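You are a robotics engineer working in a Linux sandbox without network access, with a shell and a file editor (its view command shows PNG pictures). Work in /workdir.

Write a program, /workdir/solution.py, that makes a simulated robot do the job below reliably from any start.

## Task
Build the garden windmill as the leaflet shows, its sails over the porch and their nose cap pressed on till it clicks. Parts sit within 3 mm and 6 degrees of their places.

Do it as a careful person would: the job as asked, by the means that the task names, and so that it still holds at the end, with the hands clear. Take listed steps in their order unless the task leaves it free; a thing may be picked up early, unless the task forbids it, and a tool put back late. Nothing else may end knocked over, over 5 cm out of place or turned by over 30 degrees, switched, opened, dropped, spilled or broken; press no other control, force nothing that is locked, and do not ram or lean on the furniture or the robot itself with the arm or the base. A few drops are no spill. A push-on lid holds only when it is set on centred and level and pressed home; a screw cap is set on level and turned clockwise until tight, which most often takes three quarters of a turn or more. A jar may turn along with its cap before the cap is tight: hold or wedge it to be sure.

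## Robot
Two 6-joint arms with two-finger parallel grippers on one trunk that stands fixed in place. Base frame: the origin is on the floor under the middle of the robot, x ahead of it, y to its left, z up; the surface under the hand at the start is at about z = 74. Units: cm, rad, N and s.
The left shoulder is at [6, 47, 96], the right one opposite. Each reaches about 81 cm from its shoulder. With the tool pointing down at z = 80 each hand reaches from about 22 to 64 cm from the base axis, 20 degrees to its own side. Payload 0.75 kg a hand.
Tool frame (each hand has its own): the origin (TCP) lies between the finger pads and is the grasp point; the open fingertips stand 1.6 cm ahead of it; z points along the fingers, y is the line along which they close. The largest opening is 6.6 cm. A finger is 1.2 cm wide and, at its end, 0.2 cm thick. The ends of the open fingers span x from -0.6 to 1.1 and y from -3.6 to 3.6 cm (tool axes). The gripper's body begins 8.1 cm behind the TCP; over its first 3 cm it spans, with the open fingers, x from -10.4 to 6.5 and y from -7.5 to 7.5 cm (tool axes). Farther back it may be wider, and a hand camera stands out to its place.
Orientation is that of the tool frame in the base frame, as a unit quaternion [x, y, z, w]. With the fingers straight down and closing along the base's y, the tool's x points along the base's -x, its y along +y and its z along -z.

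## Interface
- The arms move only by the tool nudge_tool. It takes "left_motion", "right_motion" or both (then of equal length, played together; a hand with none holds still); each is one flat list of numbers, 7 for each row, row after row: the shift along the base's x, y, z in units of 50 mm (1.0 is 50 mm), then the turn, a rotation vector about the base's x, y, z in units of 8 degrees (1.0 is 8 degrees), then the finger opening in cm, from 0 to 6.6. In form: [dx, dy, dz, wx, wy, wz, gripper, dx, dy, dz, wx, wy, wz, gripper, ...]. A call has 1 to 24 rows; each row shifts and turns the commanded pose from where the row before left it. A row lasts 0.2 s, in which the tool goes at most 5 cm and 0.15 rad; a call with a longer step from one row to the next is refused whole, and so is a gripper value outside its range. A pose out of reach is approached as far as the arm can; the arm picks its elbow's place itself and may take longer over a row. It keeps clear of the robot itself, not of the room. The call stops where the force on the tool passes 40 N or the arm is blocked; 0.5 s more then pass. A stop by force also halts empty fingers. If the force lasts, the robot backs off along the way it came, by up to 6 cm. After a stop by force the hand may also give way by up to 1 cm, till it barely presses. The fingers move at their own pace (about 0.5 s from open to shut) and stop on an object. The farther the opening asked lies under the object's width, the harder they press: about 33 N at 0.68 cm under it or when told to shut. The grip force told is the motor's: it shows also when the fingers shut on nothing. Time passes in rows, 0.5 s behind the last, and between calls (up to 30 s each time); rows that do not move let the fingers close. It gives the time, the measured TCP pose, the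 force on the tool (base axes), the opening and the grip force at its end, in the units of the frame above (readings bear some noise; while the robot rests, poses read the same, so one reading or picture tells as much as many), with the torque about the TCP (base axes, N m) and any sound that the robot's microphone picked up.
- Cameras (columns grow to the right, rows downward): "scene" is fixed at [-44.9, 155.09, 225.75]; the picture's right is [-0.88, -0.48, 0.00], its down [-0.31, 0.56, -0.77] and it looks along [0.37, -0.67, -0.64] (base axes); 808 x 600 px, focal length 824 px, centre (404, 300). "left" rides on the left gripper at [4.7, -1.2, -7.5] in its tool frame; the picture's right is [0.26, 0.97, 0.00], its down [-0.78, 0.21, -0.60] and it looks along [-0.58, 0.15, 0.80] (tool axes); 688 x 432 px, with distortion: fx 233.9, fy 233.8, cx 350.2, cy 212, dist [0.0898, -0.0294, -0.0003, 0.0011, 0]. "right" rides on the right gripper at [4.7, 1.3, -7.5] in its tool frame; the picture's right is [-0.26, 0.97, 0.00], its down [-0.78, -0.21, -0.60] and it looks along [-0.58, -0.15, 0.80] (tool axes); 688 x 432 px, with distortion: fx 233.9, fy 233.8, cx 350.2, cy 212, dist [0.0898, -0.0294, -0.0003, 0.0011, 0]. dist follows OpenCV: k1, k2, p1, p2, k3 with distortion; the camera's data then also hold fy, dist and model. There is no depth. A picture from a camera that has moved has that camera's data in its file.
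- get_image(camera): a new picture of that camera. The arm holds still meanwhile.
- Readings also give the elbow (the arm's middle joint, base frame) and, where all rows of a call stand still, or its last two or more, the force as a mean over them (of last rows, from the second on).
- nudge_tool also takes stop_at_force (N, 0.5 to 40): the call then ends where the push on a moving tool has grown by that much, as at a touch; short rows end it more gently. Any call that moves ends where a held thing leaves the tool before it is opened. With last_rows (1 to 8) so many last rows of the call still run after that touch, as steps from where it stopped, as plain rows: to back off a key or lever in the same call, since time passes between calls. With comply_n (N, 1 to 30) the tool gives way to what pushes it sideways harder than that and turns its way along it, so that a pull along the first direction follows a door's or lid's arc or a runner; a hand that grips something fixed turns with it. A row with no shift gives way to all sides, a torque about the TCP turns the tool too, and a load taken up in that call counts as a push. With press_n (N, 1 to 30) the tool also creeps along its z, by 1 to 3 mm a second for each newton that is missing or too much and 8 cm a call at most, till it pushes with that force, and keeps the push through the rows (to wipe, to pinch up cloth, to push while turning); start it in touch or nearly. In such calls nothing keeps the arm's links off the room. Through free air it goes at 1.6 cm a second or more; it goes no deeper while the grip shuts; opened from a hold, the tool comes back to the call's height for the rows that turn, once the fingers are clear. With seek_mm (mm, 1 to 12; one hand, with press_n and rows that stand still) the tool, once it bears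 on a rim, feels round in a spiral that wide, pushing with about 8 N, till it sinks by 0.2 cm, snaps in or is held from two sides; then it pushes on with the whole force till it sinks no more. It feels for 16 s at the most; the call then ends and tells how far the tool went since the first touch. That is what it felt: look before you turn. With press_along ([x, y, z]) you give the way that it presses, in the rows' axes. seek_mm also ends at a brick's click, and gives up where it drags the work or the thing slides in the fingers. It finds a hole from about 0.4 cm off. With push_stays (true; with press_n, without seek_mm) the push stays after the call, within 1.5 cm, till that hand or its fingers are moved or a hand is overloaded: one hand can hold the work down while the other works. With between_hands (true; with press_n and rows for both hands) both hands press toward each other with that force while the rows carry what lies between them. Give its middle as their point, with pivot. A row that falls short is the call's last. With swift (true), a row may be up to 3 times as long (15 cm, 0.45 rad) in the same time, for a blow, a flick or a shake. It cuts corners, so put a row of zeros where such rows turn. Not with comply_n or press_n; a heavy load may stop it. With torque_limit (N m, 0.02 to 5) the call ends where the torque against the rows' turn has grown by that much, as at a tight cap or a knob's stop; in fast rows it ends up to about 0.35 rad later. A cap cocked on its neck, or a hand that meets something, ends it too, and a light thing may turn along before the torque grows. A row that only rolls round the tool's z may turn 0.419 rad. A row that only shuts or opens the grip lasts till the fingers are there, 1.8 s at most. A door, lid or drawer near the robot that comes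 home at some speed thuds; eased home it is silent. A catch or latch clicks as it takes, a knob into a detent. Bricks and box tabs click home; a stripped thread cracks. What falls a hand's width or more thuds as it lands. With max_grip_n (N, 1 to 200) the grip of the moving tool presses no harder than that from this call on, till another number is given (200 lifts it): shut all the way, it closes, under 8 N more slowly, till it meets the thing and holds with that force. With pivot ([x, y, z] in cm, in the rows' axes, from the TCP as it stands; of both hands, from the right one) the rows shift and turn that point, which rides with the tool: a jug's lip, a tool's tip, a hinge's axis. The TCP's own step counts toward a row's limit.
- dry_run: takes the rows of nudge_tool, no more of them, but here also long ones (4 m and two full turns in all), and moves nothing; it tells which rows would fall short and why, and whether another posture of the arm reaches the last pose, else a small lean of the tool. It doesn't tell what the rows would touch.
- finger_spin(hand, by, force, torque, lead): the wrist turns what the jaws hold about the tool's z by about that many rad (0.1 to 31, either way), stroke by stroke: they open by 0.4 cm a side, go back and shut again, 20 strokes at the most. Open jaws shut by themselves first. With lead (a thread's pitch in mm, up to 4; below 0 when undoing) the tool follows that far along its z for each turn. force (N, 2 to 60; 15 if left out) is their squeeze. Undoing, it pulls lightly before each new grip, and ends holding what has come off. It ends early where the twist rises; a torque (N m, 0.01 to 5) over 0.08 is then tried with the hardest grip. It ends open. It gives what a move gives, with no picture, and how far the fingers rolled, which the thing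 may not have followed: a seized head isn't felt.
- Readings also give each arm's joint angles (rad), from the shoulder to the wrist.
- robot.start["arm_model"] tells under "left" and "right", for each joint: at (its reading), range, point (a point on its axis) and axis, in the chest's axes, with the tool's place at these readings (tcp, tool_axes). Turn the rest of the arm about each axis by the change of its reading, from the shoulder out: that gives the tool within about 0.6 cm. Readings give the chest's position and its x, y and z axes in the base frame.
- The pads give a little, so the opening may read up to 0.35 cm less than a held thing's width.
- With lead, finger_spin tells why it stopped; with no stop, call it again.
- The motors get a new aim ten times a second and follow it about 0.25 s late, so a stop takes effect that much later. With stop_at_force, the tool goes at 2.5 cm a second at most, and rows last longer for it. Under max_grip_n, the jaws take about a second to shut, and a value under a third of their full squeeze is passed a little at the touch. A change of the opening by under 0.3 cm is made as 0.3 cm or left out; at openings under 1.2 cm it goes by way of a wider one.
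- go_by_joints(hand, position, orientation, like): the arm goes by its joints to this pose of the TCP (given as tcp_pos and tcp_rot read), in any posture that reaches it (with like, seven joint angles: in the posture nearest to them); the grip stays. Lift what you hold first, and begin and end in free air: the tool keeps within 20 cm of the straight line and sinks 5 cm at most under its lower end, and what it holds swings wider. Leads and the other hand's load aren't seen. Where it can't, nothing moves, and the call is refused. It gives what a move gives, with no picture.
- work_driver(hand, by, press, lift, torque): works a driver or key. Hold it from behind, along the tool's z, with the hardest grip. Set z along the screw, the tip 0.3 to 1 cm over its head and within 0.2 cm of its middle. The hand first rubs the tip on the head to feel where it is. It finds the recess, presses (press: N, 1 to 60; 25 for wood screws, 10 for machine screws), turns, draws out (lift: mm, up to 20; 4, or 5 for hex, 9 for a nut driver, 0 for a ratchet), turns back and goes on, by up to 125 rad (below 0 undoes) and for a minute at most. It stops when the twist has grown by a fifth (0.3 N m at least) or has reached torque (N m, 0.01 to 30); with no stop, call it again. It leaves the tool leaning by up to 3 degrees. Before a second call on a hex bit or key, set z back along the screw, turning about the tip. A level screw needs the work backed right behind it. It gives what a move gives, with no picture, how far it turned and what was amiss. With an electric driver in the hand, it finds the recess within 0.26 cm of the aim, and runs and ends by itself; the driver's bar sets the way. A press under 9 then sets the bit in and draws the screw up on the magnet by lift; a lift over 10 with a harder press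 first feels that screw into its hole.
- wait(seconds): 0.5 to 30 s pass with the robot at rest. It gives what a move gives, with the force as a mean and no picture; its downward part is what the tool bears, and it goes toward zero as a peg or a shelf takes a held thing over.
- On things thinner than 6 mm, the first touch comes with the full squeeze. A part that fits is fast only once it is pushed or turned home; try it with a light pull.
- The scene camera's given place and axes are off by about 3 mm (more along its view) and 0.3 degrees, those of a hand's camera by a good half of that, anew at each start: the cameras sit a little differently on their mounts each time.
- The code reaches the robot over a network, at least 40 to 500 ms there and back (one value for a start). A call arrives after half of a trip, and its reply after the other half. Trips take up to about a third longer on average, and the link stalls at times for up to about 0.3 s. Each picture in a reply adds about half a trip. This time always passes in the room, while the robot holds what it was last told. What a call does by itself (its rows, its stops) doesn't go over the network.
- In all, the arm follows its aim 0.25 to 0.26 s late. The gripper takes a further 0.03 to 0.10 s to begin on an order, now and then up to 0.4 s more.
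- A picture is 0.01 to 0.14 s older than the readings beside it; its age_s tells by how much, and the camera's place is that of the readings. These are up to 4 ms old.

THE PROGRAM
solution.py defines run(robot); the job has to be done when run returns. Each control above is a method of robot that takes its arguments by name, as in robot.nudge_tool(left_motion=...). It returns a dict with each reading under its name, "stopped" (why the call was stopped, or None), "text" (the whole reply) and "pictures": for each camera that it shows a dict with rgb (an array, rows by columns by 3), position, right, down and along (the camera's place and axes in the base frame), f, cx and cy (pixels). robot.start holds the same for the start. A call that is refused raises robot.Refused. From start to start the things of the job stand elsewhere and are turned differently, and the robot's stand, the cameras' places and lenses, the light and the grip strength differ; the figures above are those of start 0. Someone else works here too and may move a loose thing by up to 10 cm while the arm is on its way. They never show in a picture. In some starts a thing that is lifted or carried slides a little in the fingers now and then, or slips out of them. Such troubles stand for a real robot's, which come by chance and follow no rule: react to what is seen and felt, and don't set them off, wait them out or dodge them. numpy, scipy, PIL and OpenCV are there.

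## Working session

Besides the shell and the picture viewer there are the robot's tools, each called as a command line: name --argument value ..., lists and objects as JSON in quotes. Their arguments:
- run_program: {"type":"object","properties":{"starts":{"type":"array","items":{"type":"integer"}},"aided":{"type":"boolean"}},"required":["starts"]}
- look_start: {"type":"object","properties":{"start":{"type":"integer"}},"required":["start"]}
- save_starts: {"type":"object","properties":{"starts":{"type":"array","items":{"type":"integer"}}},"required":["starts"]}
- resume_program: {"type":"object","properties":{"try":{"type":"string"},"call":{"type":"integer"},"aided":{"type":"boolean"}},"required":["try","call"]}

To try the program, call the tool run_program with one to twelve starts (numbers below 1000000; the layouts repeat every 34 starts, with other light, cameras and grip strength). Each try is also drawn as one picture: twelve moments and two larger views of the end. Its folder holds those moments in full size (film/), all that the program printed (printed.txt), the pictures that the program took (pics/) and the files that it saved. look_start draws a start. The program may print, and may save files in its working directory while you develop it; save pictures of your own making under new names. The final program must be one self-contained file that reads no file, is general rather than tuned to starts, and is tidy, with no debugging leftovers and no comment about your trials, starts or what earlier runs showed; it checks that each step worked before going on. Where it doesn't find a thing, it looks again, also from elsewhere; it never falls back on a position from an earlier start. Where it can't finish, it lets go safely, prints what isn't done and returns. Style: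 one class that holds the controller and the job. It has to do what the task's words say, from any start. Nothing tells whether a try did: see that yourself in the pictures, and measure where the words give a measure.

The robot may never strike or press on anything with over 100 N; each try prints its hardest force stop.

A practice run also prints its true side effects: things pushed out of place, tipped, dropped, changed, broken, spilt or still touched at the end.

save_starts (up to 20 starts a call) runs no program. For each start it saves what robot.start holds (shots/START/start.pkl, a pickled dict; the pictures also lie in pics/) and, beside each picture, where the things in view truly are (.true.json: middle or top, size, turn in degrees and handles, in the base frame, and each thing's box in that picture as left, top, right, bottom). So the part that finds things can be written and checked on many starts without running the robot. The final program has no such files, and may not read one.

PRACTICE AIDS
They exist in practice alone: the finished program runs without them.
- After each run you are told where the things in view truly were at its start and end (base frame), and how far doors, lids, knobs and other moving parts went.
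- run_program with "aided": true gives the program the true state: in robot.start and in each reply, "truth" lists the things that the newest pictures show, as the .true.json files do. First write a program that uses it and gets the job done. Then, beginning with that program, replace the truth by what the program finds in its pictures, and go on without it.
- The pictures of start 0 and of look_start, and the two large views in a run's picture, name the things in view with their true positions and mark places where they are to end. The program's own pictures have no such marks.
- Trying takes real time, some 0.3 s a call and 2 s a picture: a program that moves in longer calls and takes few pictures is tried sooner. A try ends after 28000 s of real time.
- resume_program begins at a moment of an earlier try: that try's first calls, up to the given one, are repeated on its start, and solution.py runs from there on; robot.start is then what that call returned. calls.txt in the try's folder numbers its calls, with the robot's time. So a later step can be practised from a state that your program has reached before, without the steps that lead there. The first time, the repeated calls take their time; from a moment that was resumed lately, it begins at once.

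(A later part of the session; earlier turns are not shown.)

```bash
cd /workdir && cat src/a_geom.py src/b_models.py
```

```text
"""Builds the garden windmill with two arms, guided by the hand cameras.

Every part has a solid model. Its edges are fitted to the pictures, and one Kalman filter turns
the fits into the places of all parts and the true geometry of both arms. Grasps and paths are
planned on the same models. Lengths are in cm, angles in rad, poses are 4 x 4 matrices.
"""
from types import SimpleNamespace as Bag

import cv2
import numpy as np
from numpy.linalg import inv
from scipy.ndimage import distance_transform_edt
from scipy.spatial import ConvexHull
from scipy.spatial.transform import Rotation

DEG = np.pi / 180
X, Y, Z = range(3)
UP = np.array([0.0, 0.0, 1.0])
TABLE = 74.0
TABLE_HALF = np.array([35.0, 68.0, 0.0])
HANDS = ("left", "right")
OTHER = dict(left="right", right="left")


def changed(bag, **changes):
    """A copy of a record with some fields replaced."""
    return Bag(**{**vars(bag), **changes})


# ---------------------------------------------------------------- poses

def move(x=0.0, y=0.0, z=0.0):
    pose = np.zeros(np.broadcast(x, y, z).shape + (4, 4)) + np.eye(4)
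    pose[..., X, 3], pose[..., Y, 3], pose[..., Z, 3] = x, y, z
    return pose


def spin(axis, angle):
    pose = np.zeros(np.shape(angle) + (4, 4)) + np.eye(4)
    a, b = (axis + 1) % 3, (axis + 2) % 3
    pose[..., a, a] = pose[..., b, b] = np.cos(angle)
    pose[..., b, a] = np.sin(angle)
    pose[..., a, b] = -pose[..., b, a]
    return pose


def upright(x, y, z, yaw):
    return move(x, y, z) @ spin(Z, yaw)


def shifted(pose, by):
    """A pose moved by a vector of the base frame."""
    return move(*np.moveaxis(np.asarray(by), -1, 0)) @ pose


def apply(pose, points):
    """Points given in a pose's axes, in the axes that the pose is given in."""
    return np.asarray(points) @ np.swapaxes(pose[..., :3, :3], -1, -2) + pose[..., None, :3, 3]


def place_of(pose):
    return pose[..., :3, 3]


def yaw_of(pose):
    return np.arctan2(pose[..., Y, X], pose[..., X, X])


def level_axes(pose):
    """The base frame's axes at a pose's place, given from that pose."""
    return inv(pose) @ move(*place_of(pose))


def stance_of(pose):
    """The x, y and yaw of a pose that stands on the table."""
    return np.array([pose[X, 3], pose[Y, 3], yaw_of(pose)])


def standing(stance):
    return upright(stance[..., 0], stance[..., 1], TABLE, stance[..., 2])


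def stance_change(start, end):
    change = end - start
    change[..., 2] = (change[..., 2] + np.pi) % (2 * np.pi) - np.pi
    return change


def twist(step):
    """The pose of a shift and a rotation vector."""
    pose = move(step[..., X], step[..., Y], step[..., Z])
    pose[..., :3, :3] = Rotation.from_rotvec(step[..., 3:]).as_matrix()
    return pose


def untwist(pose):
    return np.concatenate([place_of(pose), Rotation.from_matrix(pose[..., :3, :3]).as_rotvec()], -1)


def adjoint(pose):
    """Carries a small twist from the pose's own axes into the axes that the pose is given in."""
    axes, (x, y, z) = pose[:3, :3], place_of(pose)
    out = np.zeros((6, 6))
    out[:3, :3] = out[3:, 3:] = axes
    out[:3, 3:] = np.array([[0, -z, y], [z, 0, -x], [-y, x, 0]]) @ axes
    return out


def length(vector):
    return np.sqrt(np.square(vector).sum(-1))


def unit(vector):
    return vector / (length(vector)[..., None] + 1e-12)


# ---------------------------------------------------------------- solid models

PAINTS = dict(
    table=(217, 177, 113), green=(96, 130, 93), brick=(235, 140, 100), slab=(188, 180, 152),
    white=(295, 290, 262), pale=(278, 236, 150), thatch=(194, 160, 98), tar=(100, 92, 78),
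    red=(250, 95, 70), cream=(255, 243, 197), yellow=(295, 238, 90), rack=(146, 111, 68),
    block=(195, 148, 92), iron=(80, 72, 62), plank=(228, 183, 107), door=(96, 130, 93), hole=(45, 40, 32),
    frame=(252, 248, 214), paper=(330, 330, 310))
SIDE_LIGHT = np.array([0.52, 0.46, 0.39])  # the light on an upright face, as a share of that on a level one
PAD = move(0.4, 0, 1.25)  # where the fingers touch what they hold, in the tool's axes
WIDEST = 6.6
BY_X, BY_Y = (90, 270), (0, 180)
LEANS = (0, 10, -10, 20, -20, 30, -30, 40, -40, 50, -50, 60, -60)
FLAT = (50, -50, 60, -60, 70, -70, 80, -80)


def box(x0, x1, y0, y1, z0, z1):
    return np.array([(x, y, z) for x in (x0, x1) for y in (y0, y1) for z in (z0, z1)], float)


def post(width, depth, z0, z1):
    return box(-width / 2, width / 2, -depth / 2, depth / 2, z0, z1)


def stub(width, depth, z0, z1):
    """A post with a bevelled top."""
    return np.vstack([post(width, depth, z0, z1 - 0.22), post(width - 0.3, depth - 0.3, z0, z1)[1::2]])


def lathe(sides, *rings):
    """Corners of a solid with a regular section; each ring is a width across flats and a height."""
    angles = (np.arange(sides) + 0.5) * 2 * np.pi / sides
    scale = 0.5 / np.cos(np.pi / sides)
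    return np.array([(w * scale * np.cos(a), w * scale * np.sin(a), z) for w, z in rings for a in angles])


def prism(outline, y0, y1):
    return np.array([(x, y, z) for y in (y0, y1) for x, z in outline], float)


def around(times, shapes):
    return [(apply(spin(Z, k * 2 * np.pi / times), corners), paint)
            for k in range(times) for corners, paint in shapes]


def mirrored(shapes):
    return [(corners * (side, 1, 1), paint) for side in (1, -1) for corners, paint in shapes]


def solid_set(shapes, spacing):
    """Face planes and points along the edges of a union of convex, painted solids; faces in narrow gaps are darker."""
    planes, middles, points, tangents = [], [], [], []
    for corners, _ in shapes:
        faces = ConvexHull(corners).equations
        faces = faces[np.unique(faces.round(4) + 0.0, axis=0, return_index=True)[1]]
        on_face = (np.abs(corners @ faces[:, :3].T + faces[:, 3]) < 1e-3).astype(int)
        planes.append(faces)
        middles += list(on_face.T @ corners / on_face.sum(0)[:, None])
        for a, b in corners[np.argwhere(np.triu(on_face @ on_face.T, 1) >= 2)]:
            count = max(1, round(length(b - a) / spacing))
            points += [a + (b - a) * (k + 0.5) / count for k in range(count)]
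            tangents += [unit(b - a)] * count
    counts = [len(faces) for faces in planes]
    corners = np.vstack([corners for corners, _ in shapes])
    solids = Bag(shapes=shapes, planes=np.vstack(planes), first=np.cumsum([0] + counts[:-1]),
                 owner=np.repeat(np.arange(len(shapes)), counts), corners=corners,
                 low=corners.min(0), high=corners.max(0),
                 paints=np.repeat([PAINTS[paint] for _, paint in shapes], counts, axis=0).astype(float))
    near, far = (distance_to(solids, middles + away * solids.planes[:, :3]) for away in (0.1, 0.45))
    solids.paints[(near > 0) & (far < 0)] *= 0.45
    outside = distance_to(solids, np.array(points)) > -1e-3
    solids.points, solids.tangents = np.array(points)[outside], np.array(tangents)[outside]
    return solids


def distance_to(solids, points):
    """A lower bound of each point's distance from the solids; below zero inside."""
    heights = points @ solids.planes[:, :3].T + solids.planes[:, 3]
    return np.maximum.reduceat(heights, solids.first, axis=1).min(1)


def model(shapes, key, turns=1, bulk=None, grips=()):
    """A thing: its looks, the paint that gives it away, its symmetry, its bulk and where to hold it."""
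    thing = solid_set(shapes, 0.16)
    thing.key, thing.turns, thing.grips, thing.templates = key, turns, grips, {}
    thing.likes = spin(Z, np.arange(turns) * 2 * np.pi / turns)
    thing.bulk = solid_set([(corners, key) for corners in bulk] if bulk else shapes, 1.2)
    thing.radius, thing.middle = length(thing.corners[:, :2]).max(), (thing.low + thing.high) / 2
    thing.weight = 0.006 * sum(ConvexHull(corners).volume for corners, _ in shapes)
    return thing


def grip(across, width, depth, tilts, at=(0, 0), spare=1.4, cost=0.0):
    """Jaws closing at these headings, fingertips down to this height, the tool leaning by these angles."""
    grips = []
    for heading in np.multiply(across, DEG):
        for tilt in np.multiply(tilts, DEG):
            pads = upright(*at, depth + 0.3 * np.cos(tilt) + 0.5 * abs(np.sin(tilt)), heading) @ spin(Y, np.pi + tilt)
            grips.append(Bag(pose=pads @ inv(PAD), width=width, skew=0, opening=min(width + spare, WIDEST),
                             cost=cost + (abs(tilt) - abs(tilts[0]) * DEG) ** 2))
    return grips


def cocking(grip, opening):
    """By how much a part must be turned between the jaws to keep them this far open."""
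    angles = np.linspace(0, 0.7, 15)
    return np.interp(opening + 0.05, grip.width / np.cos(angles) + np.tan(angles), angles)


def pegged(shapes, height, key, turns, bulk):
    """A part with a square peg on top, by which it is held."""
    peg = stub(3, 3, height, height + 1.41)
    return model(shapes + [(peg, "pale")], key, turns, bulk + [peg], grip(BY_X + BY_Y, 3.0, height + 0.25, LEANS))


def foot_model():
    slab, body = stub(15, 15, 0, 1.42), lathe(8, (9.6, 1.42), (9.6, 5.79))
    frame = mirrored([(box(1.37, 1.69, -6.75, -4.7, 1.42, 1.91), "frame")])
    frame.append((box(-1.69, 1.69, -7.09, -6.75, 1.42, 1.91), "frame"))
    windows = around(4, [(box(-0.7, 0.7, -4.91, -4.7, 2.93, 4.6), "slab")])[1:]
    return pegged([(slab, "slab"), (body, "brick")] + frame + windows, 5.79, "brick", 1,
                  [slab, body, box(-1.69, 1.69, -7.09, -4.7, 1.42, 1.91)])


def porch_model():
    return model([(post(2.6, 1.8, 0, 3.19), "white"), (prism([(-1.3, 3.19), (1.3, 3.19), (0, 3.92)], -0.9, 0.9), "red"),
                  (box(-0.79, 0.79, -0.95, -0.8, 0.6, 2.91), "door")], "red",
                 grips=grip(BY_X, 2.6, 2.0, LEANS) + grip(BY_Y, 1.85, 2.0, LEANS))


def deck_model():
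    slant = np.tan(np.pi / 8)
    walls = [[(side * r * slant, -r, 0) for side in (1, -1) for r in radii] for radii in ((7.08, 7.41), (7.99, 8.3))]
    end = np.array([(2.74, -7.41, 0), (2.74, -7.99, 0)])
    walls.append(np.vstack([end, apply(spin(Z, np.pi / 4), end * (-1, 1, 1)), [(7.99 * slant, -7.99, 0)]]))
    rim = around(8, [(np.vstack([wall + 0.8 * UP, wall + 1.57 * UP]), "green") for wall in walls])
    plinth = lathe(8, (9.2, 0.8), (9.2, 1.8))
    return pegged([(lathe(8, (16.6, 0), (16.6, 0.8)), "plank"), (plinth, "white")] + rim, 1.8, "white", 4,
                  [lathe(8, (16.6, 0), (16.6, 1.57)), plinth])


def railing_model():
    balusters = [(post(0.42, 0.37, 1.1, 2.62) + (0.82 * k, 0, 0), "white") for k in range(-3, 4)]
    return model([(stub(5.4, 0.5, -1.1, 0) * (1, 1, -1), "white"), (post(5.4, 0.48, 2.62, 3.2), "white")] + balusters,
                 "white", 2, [post(5.4, 0.5, 0, 3.2)],
                 grip(BY_Y, 0.5, 2.1, LEANS[:9]) + grip(BY_X, 5.4, 2.6, LEANS[:9], spare=0.8, cost=1.5)
                 + grip(BY_Y, 0.5, 2.4, FLAT, cost=20) + grip(BY_X, 5.4, 2.4, FLAT, spare=0.8, cost=21.5))


def storey_model(width, height, window):
    body = lathe(8, (width, 0), (width - 1.2, height - 0.01))
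    windows = around(4, [(box(-window / 2, window / 2, 0.25 - width / 2, -2, 1.35, 1.35 + 1.19 * window), "slab")])
    return pegged([(body, "thatch")] + windows, height - 0.01, "pale", 4, [body])


def floor_model():
    base = post(5.8, 7.8, 0, 1.8)
    cheeks = [box(0.5, 1.85, -2.06, 2.94, 1.8, 2.6), box(1.12, 1.85, -2.94, -2.06, 1.8, 2.6),
              box(0.5, 1.85, -3.4, -2.94, 1.8, 2.6)]
    return model([(base, "green"), (box(-1.85, 1.85, 2.94, 3.4, 1.8, 2.6), "pale"),
                  (box(-2.4, 2.4, -3.95, -3.8, 0.33, 1.47), "white")] + mirrored([(cheek, "pale") for cheek in cheeks]),
                 "green", 1, [base, post(3.7, 6.8, 1.8, 2.6)], grip(BY_X, 3.7, 1.98, LEANS))


def shaft_model():
    pieces = [post(0.8, 1.6, 0, 7.6), post(2, 1.6, 5.0, 5.7), stub(0.8, 1.2, 7.6, 8.8), stub(0.6, 0.9, 8.8, 10.0),
              lathe(12, (0.47, 10.0), (0.47, 10.7), (0.25, 10.88))]
    return model([(piece, "iron") for piece in pieces], "iron", 2,
                 grips=grip(BY_X, 0.8, 6.6, (50, -50, 60, -60, 70, -70) + LEANS[:9]))


def roof_model():
    def arch(radius):
        return [(radius * np.cos(a), 1.2 + radius * np.sin(a)) for a in np.linspace(0, np.pi, 13)]

    body = prism([(-2.91, 0), (2.91, 0)] + arch(2.91), -3.9, 3.9)
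    gable = [(prism(arch(2.48), -3.92, -3.8), "white")] + mirrored([(box(0.5, 1.95, -3.92, -3.8, 0, 1.2), "white")])
    holes = [(box(-0.5, 0.5, -3.93, -3.8, 0, 1.68), "hole"),
             (prism([(-0.35, 3), (0.35, 3), (-0.35, 4.08), (0.35, 4.08), (0, 4.12)], -0.45, 0.25), "hole")]
    return model([(body, "tar")] + gable + holes, "tar", 1, [body], grip(BY_X, 5.8, 0.5, LEANS))


def sails_model(cloth, hole_x, hole_y):
    arm = [(box(hole_x / 2, 1.4, -1.4, 1.4, 0, 1.2), "green"),
           (box(-hole_x / 2, hole_x / 2, hole_y / 2, 1.4, 0, 1.2), "green"),
           (box(1.4, 11.6, -0.33, 0.33, 0, 0.6), "green"), (box(3.2, 11.54, -3.39, -0.33, 0.25, 0.4), cloth)]
    arm += [(box(x - 0.105, x + 0.105, -3.35, -0.33, 0, 0.25), "white") for x in np.linspace(3.36, 11.4, 4)]
    blade = box(3.2, 11.55, -3.4, -0.33, 0, 0.39)
    bulk = [post(2.8, 2.8, 0, 1.2), post(23.2, 0.66, 0, 0.6), blade, blade * (-1, -1, 1)]
    from_behind = grip(BY_X, 2.8, 0.2, (125, -137), at=(0, 1.15), spare=0.9, cost=3)
    from_behind += grip(BY_Y, 2.8, 0.55, (180, 165, -165, 150, -150))
    return model(around(2, arm), cloth, 2, bulk,
                 grip(BY_Y, 2.8, 0.25, LEANS) + grip(BY_X, 2.8, 0.72, LEANS, cost=0.4) + from_behind)


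def finial_model():
    ball = lathe(12, *[(1.19 * np.cos(a), 3.21 + 0.59 * np.sin(a)) for a in np.arange(-75, 80, 30) * DEG])
    pieces = [lathe(12, (0.3, 0), (0.56, 0.18), (0.56, 1.1)), lathe(12, (1.37, 1.1), (1.37, 2.4), (0.95, 2.6)), ball]
    return model([(piece, "red") for piece in pieces], "red", 24,
                 [lathe(8, (0.56, 0), (0.56, 1.1)), lathe(8, (1.4, 1.1), (1.4, 2.4), (1.1, 3.8))],
                 grip(range(0, 360, 15), 1.4, 1.45, LEANS + (75, -75, 90, -90)))


def nose_model():
    return model([(lathe(20, (1.99, 0), (1.99, 1.33), (1.2, 1.64), (0.3, 1.72)), "yellow")], "yellow", 24,
                 [lathe(8, (2, 0), (2, 1.7))], grip(range(0, 360, 15), 2.0, 0.3, LEANS[:11]))


SAILS = ["cream", "red"]
RAILINGS = [f"railing {k + 1}" for k in range(8)]
RACK_PLACES = [move(x, 3.4 * row - 5.1, 1.0) for row in range(4) for x in (-3.5, 3.5)]
RACK = [(post(14, 12.4, 0, 1.0), "rack")] + [(box(-6.75, 6.75, y + 0.31 * side, y + 0.67 * side, 1.0, 1.7), "rack")
                                             for y in (-5.1, -1.7, 1.7, 5.1) for side in (1, -1)]
BLOCK = [(post(6, 5, 0, 3.2), "block"), (box(-3, 3, -7.5, -2.5, 0, 2), "block"),
         (box(-0.35, 0.35, -5.85, -5.15, 1.9, 2.01), "hole")]
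BOARD = apply(spin(X, -29 * DEG), post(42, 0.02, 0, 30.2))
MODELS = dict(
    foot=foot_model(), porch=porch_model(), deck=deck_model(), **dict.fromkeys(RAILINGS, railing_model()),
    large=storey_model(9.2, 4.4, 1.35), medium=storey_model(8.0, 4.2, 1.17),
    small=storey_model(6.8, 4.0, 1.0), floor=floor_model(), shaft=shaft_model(), roof=roof_model(),
    cream=sails_model("cream", 0.85, 1.27), red=sails_model("red", 0.96, 0.66),
    finial=finial_model(), nose=nose_model(), rack=model(RACK, "rack", 2, [post(14, 12.4, 0, 1.7)]),
    block=model(BLOCK, "block"),
    leaflet=model([(BOARD, "paper")], "paper", 1, [np.vstack([BOARD, BOARD * (1, 1, 0)])]))
# The cap is the roof as it is held behind the finial, to steady the mill.
MODELS["cap"] = Bag(bulk=MODELS["roof"].bulk, grips=grip(BY_X, 5.8, 0.3, LEANS, at=(0, 1.5)))
TOPPLED = dict.fromkeys(SAILS, [move(z=1.2) @ spin(X, np.pi)])
TOPPLED["finial"] = [move(-1.9, 0, 0.685) @ spin(Y, np.pi / 2)]
ON_EDGE = move(0, -1, 3.3) @ spin(X, 66 * DEG)  # sails that are let go like this sink on their back


def laden(name, seats):
    """One model for a thing and the parts that sit on it in these seats."""
    poses, shapes = {name: np.eye(4)}, list(MODELS[name].shapes)
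    for other, seat in seats.items():
        poses[other], thing = poses[seat.on] @ seat.pose, MODELS[other]
        solids = thing.bulk if other in RAILINGS else thing
        shapes += [(apply(poses[other], corners), paint) for corners, paint in solids.shapes]
    return model(shapes, thing.key) if seats else MODELS[name]
```

```bash
cd /workdir && cat src/e_belief.py
```

```text
# ---------------------------------------------------------------- the job

def seat_on(base, pose, rim, lead=np.eye(4), aside=(0, 0), yields=False, hinge=None, drop=0, enough=0.25,
            play=(0.03, 0.03, 0.015, 0.002, 0.002, 0.016)):
    """A part's place on another.

    The part comes in against the z of `lead`, which are axes on it, from a start that may lie aside, and may first
    touch `rim` short of its place. A base that yields gives way to a light push, maybe by tipping about the x of
    `hinge`. The part goes the last `drop` by its own weight, and counts as in from `enough` on. `play` is how loosely
    it sits.
    """
    return Bag(on=base, pose=pose, rim=rim, lead=lead, start=np.r_[aside, rim + 2], yields=yields, hinge=hinge,
               short=drop + 0.1 * yields, enough=enough, play=play)


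def spot_at(pose):
    return seat_on(None, pose, 0.1, level_axes(pose), enough=0.45, play=(0.3, 0.3, 0.02, 0.002, 0.002, 0.05))


STOREYS = ["large", "medium", "small"]
FIXTURES = ["rack", "block", "leaflet"]
FITTINGS = ["porch", "finial"] + RAILINGS
STEPS = ["porch", "deck"] + RAILINGS + STOREYS + ["floor", "shaft", "roof", "cream", "red", "nose", "finial"]
SEATS = dict(
    porch=seat_on("foot", move(0, -5.775, 1.42), 0.5, aside=(0, -1.8), play=(0.05, 0.05, 0.015, 0.002, 0.002, 0.025)),
    deck=seat_on("foot", move(z=5.8), 1.4), large=seat_on("deck", move(z=1.8), 1.4),
    medium=seat_on("large", move(z=4.4), 1.4), small=seat_on("medium", move(z=4.2), 1.4),
    floor=seat_on("small", move(z=4.0), 1.4),
    shaft=seat_on("floor", move(0, 2.85, 2.6) @ spin(X, np.pi / 2), 0.8, move(0, -0.8, 3.5) @ spin(X, -np.pi / 2),
                  play=(0.05, 0.05, 0.02, 0.006, 0.01, 0.015)),
    roof=seat_on("floor", move(z=1.8), 1.6, play=(0.06, 0.06, 0.02, 0.003, 0.003, 0.012)),
    cream=seat_on("shaft", move(z=7.6), 3.3, yields=True, play=(0.03, 0.03, 0.08, 0.03, 0.03, 0.03)),
    red=seat_on("shaft", upright(0, 0, 8.8, np.pi / 2), 2.1, yields=True, play=(0.03, 0.03, 0.08, 0.03, 0.03, 0.04)),
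    finial=seat_on("roof", move(0, -0.1, 3.0), 1.1, drop=0.3, enough=0.55, play=(0.05, 0.05, 0.03, 0.03, 0.03, 0.03)),
    nose=seat_on("shaft", move(z=10.0), 0.9, yields=True, enough=0.45, play=(0.03, 0.03, 0.05, 0.02, 0.02, 0.02)),
    **{name: seat_on("deck", turn @ move(0, -7.7, 0.8), 0.77, yields=True, hinge=turn @ move(y=-4.8), enough=0.3,
                     play=(0.025, 0.025, 0.015, 0.02, 0.002, 0.008))
       for name, turn in zip(RAILINGS, spin(Z, np.arange(8) * np.pi / 4))})
HOLDERS = dict(
    shaft=seat_on("block", move(z=0.6), 2.6, play=(0.05, 0.05, 0.02, 0.025, 0.025, 0.03)),
    **{name: seat_on("rack", place, 0.7, play=(0.05, 0.03, 0.02, 0.01, 0.005, 0.01))
       for name, place in zip(RAILINGS, RACK_PLACES)})
# Parts that look nearly the same turned so many ways.
LOOKALIKES = dict(foot=4, deck=2, porch=2, floor=2, roof=2, large=2, medium=2, small=2)
SEARCH_ORDER = ["red", "leaflet", "deck", "rack", "cream", "floor", *STOREYS, "roof", "block",
                "porch", "finial", "nose"]
# Where the left hand overlooks the table: x, y, heading and pitch. The right hand mirrors it.
OUTLOOKS = ((30, 13, -15, -5), (40, 13, -15, 4), (50, 14, -18, 17),
            (52, 38, -15, 15), (42, 42, -15, 3), (30, 42, -15, -5))
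YARD = solid_set([(lathe(12, (21, 0), (21, 9)), "slab")], 50)  # the room that is kept free round the foot
SHED_WALL = solid_set([(box(-99, 99, -99, -TABLE_HALF[Y] - 4, 0, 99), "rack")], 99)

SCRAPE = np.array([1, 1, 8])  # how far the foot's sole slides for each unit of its x, y and yaw
DRAG = 8.0  # the push that slides the foot, in N
STAND_OFF = 3.5  # how far from a part the jaws come straight toward it
LIFT = 3.5
PATIENCE = 12  # failures at one step before the job is given up
FOUND, CLEAR = 0.25, 0.29  # the share of its edges by which a part counts as seen, and as seen clearly
SURE = 0.47  # the merit of a find that needs no second look
DETOUR = 2.0  # the cost of setting a part down on its way

# Spreads of a pose: along x, y and z, then about them.
SLIP = (0.3, 0.03, 0.3, 0.03, 0.15, 0.02)  # of a part that has slid in the fingers
NUDGE = (0.5, 0.5, 0.02, 0.002, 0.002, 0.12)  # of one that has been pushed over the table
TIP = (0.03, 0.05, 0.03, 0.1, 0.015, 0.005)  # of one that has tipped about an edge
JOLT = (0.4, 0.4, 0.3, 0.08, 0.08, 0.1)  # of one that has moved in any way
GLIMPSE = (6, 6, 0.02, 0.002, 0.002, 0.2)  # of one that has been seen before the arms are known
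ARM_DOUBTS = dict(base=(0.35, 0.35, 0.35, 0.007, 0.007, 0.007), offsets=(0.015, 0.015, 0.015, 0.045, 0.04, 0.045),
                  mount=(0.17, 0.17, 0.35, 0.003, 0.003, 0.003), sway=(0.025, 0.025, 0.025, 0.002, 0.002, 0.002))


class Windmill:
    """The controller and the job.

    `parts` and `arms` hold what is believed. Each has slots of six errors in the covariance `doubt`. Things in `unsure`
    are looked for again, and those in `shaken` are looked over, before the work goes on.
    """

    def __init__(self, robot):
        self.robot = robot
        self.random = np.random.default_rng(0)
        self.parts, self.arms, self.reversible, self.table = {}, {}, {}, None
        self.unsure, self.shaken, self.failures, self.reviewed = [], [], [], None
        self.sited = self.snapped = self.trued = False
        names = [(hand, kind) for hand in HANDS for kind in ARM_DOUBTS] + ["foot"] + STEPS + FIXTURES
        self.slots = {name: slice(6 * k, 6 * k + 6) for k, name in enumerate(names)}
        self.doubt = np.zeros((6 * len(names), 6 * len(names)))
        for hand in HANDS:
            joints = np.delete(robot.start["arm_model"][hand]["at"], 2) * JOINT_SIGNS[hand]
            mount = inv(SHOULDERS[hand] @ joint_frames(joints)[-1]) @ camera_pose(robot.start["pictures"][hand])
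            self.arms[hand] = Bag(base=SHOULDERS[hand], offsets=np.zeros(6), mount=mount, sway=np.eye(4),
                                  told_mount=mount, joints=joints, aim=joints, in_step=False, parked=False,
                                  opening=WIDEST, width=WIDEST, gauge=0, load=None, grip=None, origin=None, tries=0,
                                  push=np.zeros(6))
        self.doubt_arms()

    # ------------------------------------------------------------ what is believed to be where

    def doubt_arms(self):
        """Takes the arms to be known no better than their readings tell."""
        for hand in HANDS:
            for kind, spread in ARM_DOUBTS.items():
                self.tie((hand, kind), np.diag(np.square(spread)))

    def mistrust_arms(self):
        """Allows that what has been learnt about the arms is wrong, so that the next pictures can set it right."""
        for hand in HANDS:
            for kind, share in dict(base=0.6, offsets=0.15, mount=1).items():
                slot = self.slots[hand, kind]
                self.doubt[slot, slot] += np.diag(np.square(ARM_DOUBTS[kind])) * share ** 2

    def tie(self, name, noise, source=None):
        """Makes the error of a state that of `source`, a linear map of all errors, plus noise."""
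        slot = self.slots[name]
        source = np.zeros((6, len(self.doubt))) if source is None else source
        shared = source @ self.doubt
        self.doubt[slot], self.doubt[:, slot] = shared, shared.T
        self.doubt[slot, slot] = shared @ source.T + noise

    def loosen(self, name, spread, axes=np.eye(4)):
        """Allows that a part, with what rests on it, has moved by about this much, in axes given from its own."""
        root = np.zeros((len(self.doubt), 6))
        for other in self.pile(name):
            root[self.slots[other]] = adjoint(inv(self.pose_of(other)) @ self.pose_of(name) @ axes) * spread
        self.doubt += root @ root.T

    def pile(self, name):
        """A part and all that rests on it."""
        return [name] + [top for other, part in self.parts.items() if part.on == name for top in self.pile(other)]

    def pass_to(self, name, hand):
        """Takes a part to ride with this hand from now on, or with none."""
        part, pose, motion = self.parts[name], self.pose_of(name), self.part_motion(name)
        self.arms[hand or part.hand].load = hand and name
        if hand:
            pose, motion = inv(self.camera(hand)) @ pose, motion - self.hand_motion(hand, pose)
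            part.on = part.seat = None
        part.pose, part.hand = pose, hand
        self.tie(name, 0, motion)

    def enter(self, name, pose, spread, on=None, axes=np.eye(4)):
        """Takes a part to be at this pose, resting on another part or else on the table."""
        source = adjoint(inv(pose) @ self.pose_of(on)) @ self.part_motion(on) if on else None
        self.parts[name] = Bag(model=MODELS[name], pose=pose, hand=None, on=on, seat=None, misses=0)
        self.tie(name, 0, source)
        self.loosen(name, spread, axes)

    def set_down(self, name, pose, spread):
        """Takes a part to rest at about this pose, on the table or on or against a pair of sails that lies there."""
        corners = apply(pose, MODELS[name].corners)
        sole = corners[corners[:, Z] < corners[:, Z].min() + 0.05]
        on, level, heights = None, 0, np.array([0.39, 0.6, 1.2])
        for sails in self.parts.keys() & SAILS if name in ("finial", "nose") else ():
            probes = np.r_[sole.mean(0)[:2], TABLE - 0.1] + np.outer(heights, UP)
            away = distance_to(MODELS[sails].bulk, apply(inv(self.pose_of(sails)), probes))
            if away.min() < 1.5:
                on, level = sails, max(level, *heights * (away < 0.05))
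        self.enter(name, shifted(pose, (TABLE + level - sole[:, Z].min()) * UP),
                   (spread, spread, 0.2 if on else 0.02, 0.002, 0.002, 0.08), axes=inv(pose) @ move(*sole.mean(0)))
        self.parts[name].on = on

    def chain(self, name):
        """A part and those that bear it, as far as they sit in seats."""
        return [name] + (self.chain(self.parts[name].on) if self.parts[name].seat else [])

    def seat(self, name, seat):
        """Takes a part to sit in a seat, as loosely as that lets it."""
        self.enter(name, self.seat_pose(seat), seat.play, seat.on, seat.lead)
        self.parts[name].seat = seat

    def mounted(self, name):
        return name in self.parts and self.parts[name].seat is SEATS.get(name, False)

    def aloft(self, name):
        """Whether a part is believed to be higher than it lies while it waits."""
        highest = 1.3 if name in ("finial", "nose", *HOLDERS) else 0.3
        return name in SEATS and self.pose_of(name)[Z, 3] > TABLE + highest

    def settle(self):
        """Takes the parts of the mill to have sunk back into their seats after a touch, each within its play."""
        seats = {name: self.parts[name].seat for name in self.pile("foot") if self.parts[name].seat}
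        offs = [self.off_seat(name, seat) * (1, 1, 0, 0, 0, 1) for name, seat in seats.items()]
        for (name, seat), off in zip(seats.items(), offs):
            self.seat(name, seat)
            kept = np.clip(off / seat.play, -1.5, 1.5) * seat.play
            self.parts[name].pose = self.entry(seat) @ twist(kept) @ inv(seat.lead)

    def allow_lean(self, seat):
        """Allows that the parts under a seat have given way a little to a push."""
        for base in self.chain(seat.on):
            tilt = 0.01 if self.parts[base].seat else 0
            self.loosen(base, (0.02, 0.02, 0.04, tilt, tilt, 0.007))

    def seat_pose(self, seat):
        return self.pose_of(seat.on) @ seat.pose if seat.on else seat.pose

    def entry(self, seat):
        """Axes at the end of a part's way into a seat; z points back along that way."""
        return self.seat_pose(seat) @ seat.lead

    def off_seat(self, name, seat):
        """The twist by which a part lies off a seat, in the axes of its entry."""
        return untwist(inv(self.entry(seat)) @ self.pose_of(name) @ seat.lead)

    def entered(self, name, seat):
        """Whether a part is at least part of the way into a seat."""
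        off = self.off_seat(name, seat)
        return length(off[:2]) < 0.5 and length(off[3:]) < 0.2 and -0.5 < off[Z] < seat.rim + 0.4

    def upset_of(self, name):
        """The part at the bottom of those that bear this one, and how it may have been disturbed."""
        base = self.chain(name)[-1]
        return {base: (JOLT if self.parts[base].on else NUDGE, level_axes(self.pose_of(base)))}

    def set_joints(self, hand, joints):
        """Notes a new posture; the part of the arm's error that depends on posture fades with the change."""
        arm, slot = self.arms[hand], self.slots[hand, "sway"]
        kept = np.exp(-length(joints - arm.joints) / 0.6)
        arm.joints, arm.sway = joints, twist(kept * untwist(arm.sway))
        self.tie((hand, "sway"), (1 - kept ** 2) * np.diag(np.square(ARM_DOUBTS["sway"])),
                 kept * np.eye(len(self.doubt))[slot])

    def tool(self, hand, joints=None):
        arm = self.arms[hand]
        return arm.base @ joint_frames((arm.joints if joints is None else joints) + arm.offsets)[-1] @ arm.sway

    def camera(self, hand, joints=None):
        return self.tool(hand, joints) @ self.arms[hand].mount

    def joints_for(self, hand, tool):
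        arm = self.arms[hand]
        return solve_joints(inv(arm.base) @ tool @ inv(arm.sway)) - arm.offsets

    def pose_of(self, name):
        """A part's pose in the base frame; that of a held part is kept from the hand's camera."""
        part = self.parts[name]
        return self.camera(part.hand) @ part.pose if part.hand else part.pose

    def hand_motion(self, hand, pose):
        """How all errors move a pose that rides with the hand's camera, in that pose's axes."""
        arm, motion, into = self.arms[hand], np.zeros((6, len(self.doubt))), inv(pose)
        for kind, axes in (("base", arm.base), ("sway", self.tool(hand)), ("mount", self.camera(hand))):
            motion[:, self.slots[hand, kind]] = adjoint(into @ axes)
        motion[:, self.slots[hand, "offsets"]] = joint_motion(arm.joints + arm.offsets, inv(arm.base) @ pose)
        return motion

    def part_motion(self, name):
        """How all errors move a part, in its own axes."""
        hand = self.parts[name].hand
        motion = self.hand_motion(hand, self.pose_of(name)) if hand else np.zeros((6, len(self.doubt)))
        motion[:, self.slots[name]] = np.eye(6)
        return motion

    def correct(self, motion, information, pull):
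        """The Kalman update for evidence about the twist that `motion` maps the errors to."""
        shared = self.doubt @ motion.T
        gain = shared @ inv(np.eye(len(motion)) + information @ motion @ shared)
        self.doubt -= gain @ information @ shared.T
        self.doubt = (self.doubt + self.doubt.T) / 2
        steps = (gain @ pull).reshape(-1, 6)
        for name, step, change in zip(self.slots, steps, twist(steps)):
            if name in self.parts:
                self.parts[name].pose = self.parts[name].pose @ change
< truncated lines 264-270 >
...  def snap(self, hand):
        """A new picture from a hand's camera, with the fingers masked."""
        arm = self.arms[hand]
        view = develop(self.robot.get_image(camera=hand)["pictures"][hand])
        self.set_joints(hand, solve_joints(inv(SHOULDERS[hand]) @ view.pose @ inv(arm.told_mount)))
        view.hand, view.joints, view.pose, view.whole = hand, arm.joints, self.camera(hand), view.free.copy()
        view.jaws, arm.view = self.jaws(view.pose), view
        for corners in (FINGER, KNUCKLE):
            for jaw in np.split(jaw_points(corners, arm.width), 2):
                blank_out(view, view.free, apply(inv(arm.mount), jaw), 5)
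        return view

    def jaws(self, camera):
        """All four fingers as bodies, in a camera's axes."""
        return [(JAW, inv(camera) @ self.tool(hand) @ np.diag([1, side, 1, 1]) @ move(y=arm.width / 2))
                for hand, arm in self.arms.items() for side in (1, -1)]

    def recall(self, view):
        """Puts the belief about an arm into the posture in which it took this picture."""
        self.set_joints(view.hand, view.joints)
        view.pose = self.camera(view.hand)

    def scene(self, view, thing, pose, but=None):
        """A thing at this pose and, behind it in the list, the parts that may overlap it in the picture."""
        into = inv(view.pose)
        bodies = [(thing, into @ pose)]
        bodies += [(part.model, into @ self.pose_of(name)) for name, part in self.parts.items() if name != but]
        bodies += view.jaws
        boxes = [project(view, apply(at, solids.corners)) for solids, at in bodies]
        return [body for body, corners in zip(bodies, boxes)
                if (corners.min(0) <= boxes[0].max(0)).all() and (corners.max(0) >= boxes[0].min(0)).all()]

    def scene_of(self, view, name):
        return self.scene(view, MODELS[name], self.pose_of(name), name)

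    def observe(self, view, name, guess=None, upset=None):
        """Fits a part to a picture and, if it is found there, learns from it. Gives the fit or None.

        An upset is a spread and axes by which the part may have moved; it counts if the picture clearly says so.
        """
        view.pose, pose = self.camera(view.hand), self.pose_of(name)
        if self.parts[name].hand == view.hand:
            view = changed(view, free=view.whole)
        motion = self.part_motion(name) - self.hand_motion(view.hand, pose)
        noise = self.fit_noise(view, self.parts[name].model, pose)
        spread, bodies = motion @ self.doubt @ motion.T + noise, self.scene_of(view, name)
        if guess is None:
            fit = fit_body(view, bodies, spread, self.random)
        else:
            fit = fit_body(view, [(self.parts[name].model, guess)], 100 * noise, self.random)
            fit.pull += fit.information @ untwist(inv(pose) @ view.pose @ guess)
        moved, least = 0, 1.3 * support(fit) + 0.7 if fit else 0
        for scale in (0.3, 1, 1) if upset else ():
            root = adjoint(upset[1]) * upset[0] * scale
            other = fit_body(view, bodies, spread + root @ root.T, self.random)
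            if other and other.quality > CLEAR and support(other) > least:
                fit, moved, least = other, scale, 1.1 * support(other)
        part = self.parts[name]
        if upset and (part.hand or part.on) and fit and fit.quality < CLEAR:
            jump = far_fit(view, bodies, spread, upset, 2 * support(fit) + 10, self.random)
            if jump is not None:
                self.trace("jump", name, untwist(inv(upset[1]) @ jump @ upset[1]))
                part.pose = part.pose @ jump
                self.loosen(name, np.multiply(upset[0], 2), inv(jump) @ upset[1])
                return self.observe(view, name)
        if moved:
            self.trace("upset", name, moved, fit.step, support(fit))
            self.loosen(name, np.multiply(upset[0], moved), upset[1])
        if fit:
            fit.found = fit.quality > FOUND
            if fit.found:
                damping = inv(np.eye(6) + fit.information @ noise)
                self.correct(motion, damping @ fit.information, damping @ fit.pull)
        return fit

    def look(self, hand, **upsets):
        """Takes a picture and learns from every part in it, the largest first and those that may have moved last."""
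        view, ranks = self.snap(hand), {}
        for name, part in self.parts.items():
            points = apply(inv(view.pose) @ self.pose_of(name), part.model.bulk.points)
            pixels = project(view, points)
            pixels = pixels[lookup(view.whole if part.hand else view.free, pixels) > 0]
            if len(pixels) > 2 and name != "leaflet" and length(points).min() < 45:
                may_have_moved = bool(upsets.keys() & self.chain(name))
                ranks[name] = may_have_moved, name not in upsets, -length(np.ptp(pixels, axis=0))
        names = sorted(ranks, key=ranks.get)
        fits = {name: self.observe(view, name) for name in names if not ranks[name][0]}
        seen = {self.chain(name)[-1] for name, fit in fits.items() if fit and fit.found}
        missed = {self.chain(name)[-1] for name, fit in fits.items() if fit} - seen
        if len(missed) > len(seen) + 2:  # they can't all have moved
            self.trace("blind", hand, missed, seen)
            self.mistrust_arms()
            fits = {}
        fits.update({name: self.observe(view, name, upset=upsets.get(name)) for name in names if name not in fits})
        view.fits, view.found = fits, [name for name, fit in fits.items() if fit and fit.found]
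        self.count_misses(view)
        return view

    def count_misses(self, view):
        """Marks things on the table to be looked for again once three pictures in a row show nothing of them."""
        for name, fit in view.fits.items():
            part = self.parts[name]
            if fit and not (part.hand or part.seat):
                part.misses = 0 if set(self.pile(name)) & set(view.found) else part.misses + (fit.quality < 0.1)
                if part.misses >= 3 and name not in self.unsure:
                    self.unsure.append(name)

    def pin(self, motion, off, spread):
        """Learns that a twist, believed to be `off`, is in fact nil within this spread."""
        information = np.diag(np.power(spread, -2.0))
        self.correct(motion, information, -information @ off)

    @staticmethod
    def fit_noise(view, thing, pose):
        """The error that a fit keeps however many edges it has, from blur and flaws of the model."""
        sight = place_of(inv(pose) @ view.pose) - thing.middle
        across = 0.004 + 0.1 * length(sight) / view.f
        noise = np.diag(np.repeat([across ** 2, (0.001 + 0.7 * across / thing.radius) ** 2], 3))
        noise[:3, :3] += np.outer(sight, sight) * (0.7 * across / thing.radius) ** 2
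        return adjoint(move(*thing.middle)) @ noise @ adjoint(move(*thing.middle)).T

    def mark_claimed(self, views, under=()):
        """Marks what known parts account for; those named as `under` count as ground to stand on."""
        for view in views:
            view.pose = self.camera(view.hand, view.joints)
            view.unclaimed, view.ground = view.free.copy(), view.wood.copy()
            for name, part in self.parts.items():
                mask = np.ones_like(view.free) if name in under else view.unclaimed
                for corners, _ in part.model.bulk.shapes:
                    blank_out(view, mask, apply(inv(view.pose) @ self.pose_of(name), corners), 1)
                for paint in np.unique(part.model.paints, axis=0) if name in under else ():
                    like = likeness(view, view.tone[mask == 0], paint, np.float32(1))
                    view.ground[mask == 0] = np.maximum(view.ground[mask == 0], like)

    def on_table(self, points, margin=0.5):
        return (np.abs(apply(inv(self.table), points)) < TABLE_HALF - margin)[..., :2].all(-1)

    def judge(self, found, thing, rest=np.eye(4), slack=1.5):
        """Fits a thing to the pictures near a pose that its colours suggest; gives the merit of that find."""
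        root = adjoint(inv(rest)) * (0.3, 0.3, 0.15, 0.01, 0.01, 0.02 + 0.2 / thing.radius) * slack
        fits = [fit_body(view, self.scene(view, thing, found.pose), root @ root.T, self.random)
                for view in found.views]
        found.fits, found.rest = [fit for fit in fits if fit], rest
        counts = np.array([len(fit.weights) for fit in found.fits])
        quality = counts @ [fit.quality for fit in found.fits] / (20 + counts.sum())
        found.merit = quality + 0.5 * found.score * counts.any()
        self.trace("cand", thing.key, place_of(found.pose), yaw_of(found.pose) / DEG, found.score, found.merit, found.pose[Z, Z])
        return found.merit

    def locate(self, views, thing, allowed, rests=(np.eye(4),), slack=1.5):
        """The best place on the table for a thing by colours and edges, or None if there is no good one."""
        best = None
        for rest in rests:
            for rank, found in enumerate(search(views, thing, rest, self.random, allowed)):
                if rank >= (4 if best and best.merit > SURE else 10):
                    break
                if found.score > 0.01 and self.judge(found, thing, rest, slack) > (best.merit if best else 0.27):
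                    best = found
        if best:
            step = max(best.fits, key=lambda fit: fit.quality * fit.weights.sum()).step
            best.pose = standing(stance_of(best.pose @ twist(step) @ inv(best.rest))) @ best.rest
        return best

    def locate_fallen(self, views, thing, last, home):
        """The best pose for a thing that has fallen from `last`: home in its seat, or on other things."""
        chart, finds = relief(self.obstacles(), place_of(last)), []
        bodies = [(part.model, part.pose) for part in self.parts.values()]
        for view in views:
            view.ground, view.unclaimed = as_expected(view, bodies), view.free
        guesses = [search_fallen(views, thing, last, chart, self.random) for _ in range(5)] + [home, last] * 2
        for pose in [*guesses, *tumbled(thing, np.repeat(guesses, 6, axis=0), chart, 0.35, self.random)]:
            spread = np.diag(np.square(JOLT))
            for view in self.random.permutation(views):
                fit = fit_body(view, self.scene(view, thing, pose), spread, self.random)
                if fit and fit.quality > FOUND:
                    pose, spread = pose @ twist(fit.step), inv(inv(spread) + 0.002 * fit.information)
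            score = np.mean([match(view, templates(thing), pose[None]) for view in views])
            found = Bag(pose=pose, views=views, score=score)
            if score > 0.01 and sunk_in(chart, thing, pose) < 0.9 and self.judge(found, thing, slack=0.5) > SURE:
                finds.append(found)
        return max(finds, key=lambda found: sum(map(support, found.fits)), default=None)

    def learn_from(self, views, names):
        """Learns from pictures of a round that the arms have just ended."""
        for view in views:
            self.recall(view)
            for name in names:
                self.observe(view, name)
        for view in views:
            self.recall(self.arms[view.hand].view)

    def face_right_way(self, views, name):
        """Turns the belief about a nearly symmetric part the way the colours say, and notes if they leave doubt."""
        turns = LOOKALIKES[name]
        ways, misses = spin(Z, np.arange(turns) * 2 * np.pi / (turns * MODELS[name].turns)), 0
        for view in views:
            view.pose = self.camera(view.hand, view.joints)
            (thing, pose), *others = self.scene_of(view, name)
            misses += mismatches(view, [[(thing, pose @ way)] + others for way in ways], apply(pose, thing.corners))
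        self.relabel(name, ways[misses.argmin()])
        self.reversible[name] = np.diff(np.sort(misses))[0] < 45 * turns
        self.trace("facing", name, misses - misses.min())

    def relabel(self, name, turn):
        """Gives a part new axes, as where a turn leaves it the same."""
        self.parts[name].pose = self.parts[name].pose @ turn
        self.tie(name, 0, adjoint(inv(turn)) @ np.eye(len(self.doubt))[self.slots[name]])

    def anchor_cameras(self, views):
        """Finds the foot with each hand's camera, which sets the arms' geometry roughly right."""
        self.mark_claimed(views)
        sightings = []
        for hand in HANDS:
            finds = [self.locate([view], MODELS["foot"], ahead, slack=3) for view in views if view.hand == hand]
            found = max(filter(None, finds), key=lambda found: found.merit * len(found.fits[0].weights) ** 0.3)
            sightings.append((found.views[0], inv(found.views[0].pose) @ found.pose))
        pose = sightings[0][0].pose @ sightings[0][1]
        for _ in range(2):
            self.doubt_arms()
            self.enter("foot", standing(stance_of(pose)), GLIMPSE)
            for view, seen in sightings:
                self.recall(view)
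                quarters = round((yaw_of(pose) - yaw_of(view.pose @ seen)) / (np.pi / 2))
                self.observe(view, "foot", seen @ spin(Z, quarters * np.pi / 2))
            self.learn_from(views, ["foot"])
            pose = self.pose_of("foot")
        self.mark_claimed(views)
        self.table = find_table(views)

    def discover(self, views, name, allowed, fallen=False):
        """Looks for a thing in the pictures and enters it anew, with whatever sits on it."""
        seats = {other: seat for other, seat in HOLDERS.items() if seat.on == name}
        known = dict(self.parts)
        if name in known:
            seats = {other: known[other].seat for other in self.pile(name)[1:] if self.chain(other)[-1] == name}
        self.parts = {other: part for other, part in known.items() if other not in (name, *seats)}
        self.mark_claimed(views, under=SAILS if name in ("finial", "nose") else ())
        thing = laden(name, seats)
        found = self.locate(views, thing, allowed, [np.eye(4), *TOPPLED.get(name, [])], 6 if name == "leaflet" else 1.5)
        perched = fallen and self.locate_fallen(views, thing, known[name].pose, self.seat_pose(SEATS[name]))
        self.parts = known
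        if perched and found:
            apart = place_of(perched.pose - found.pose)
            perched = apart[Z] > 0.3 and (length(apart) < 2 or perched.merit > found.merit + 0.1) and perched
        if perched:
            found = perched
            self.enter(name, found.pose, np.multiply(JOLT, 0.4))
        elif found:
            self.set_down(name, found.pose, 3 if name == "leaflet" else 0.3)
            if name in LOOKALIKES and not seats:
                self.face_right_way(found.views, name)
        if found:
            for other, seat in seats.items():
                self.seat(other, seat)
            self.learn_from(found.views, [name, *seats])
        return found

    def trace(self, *what):
        pass
```

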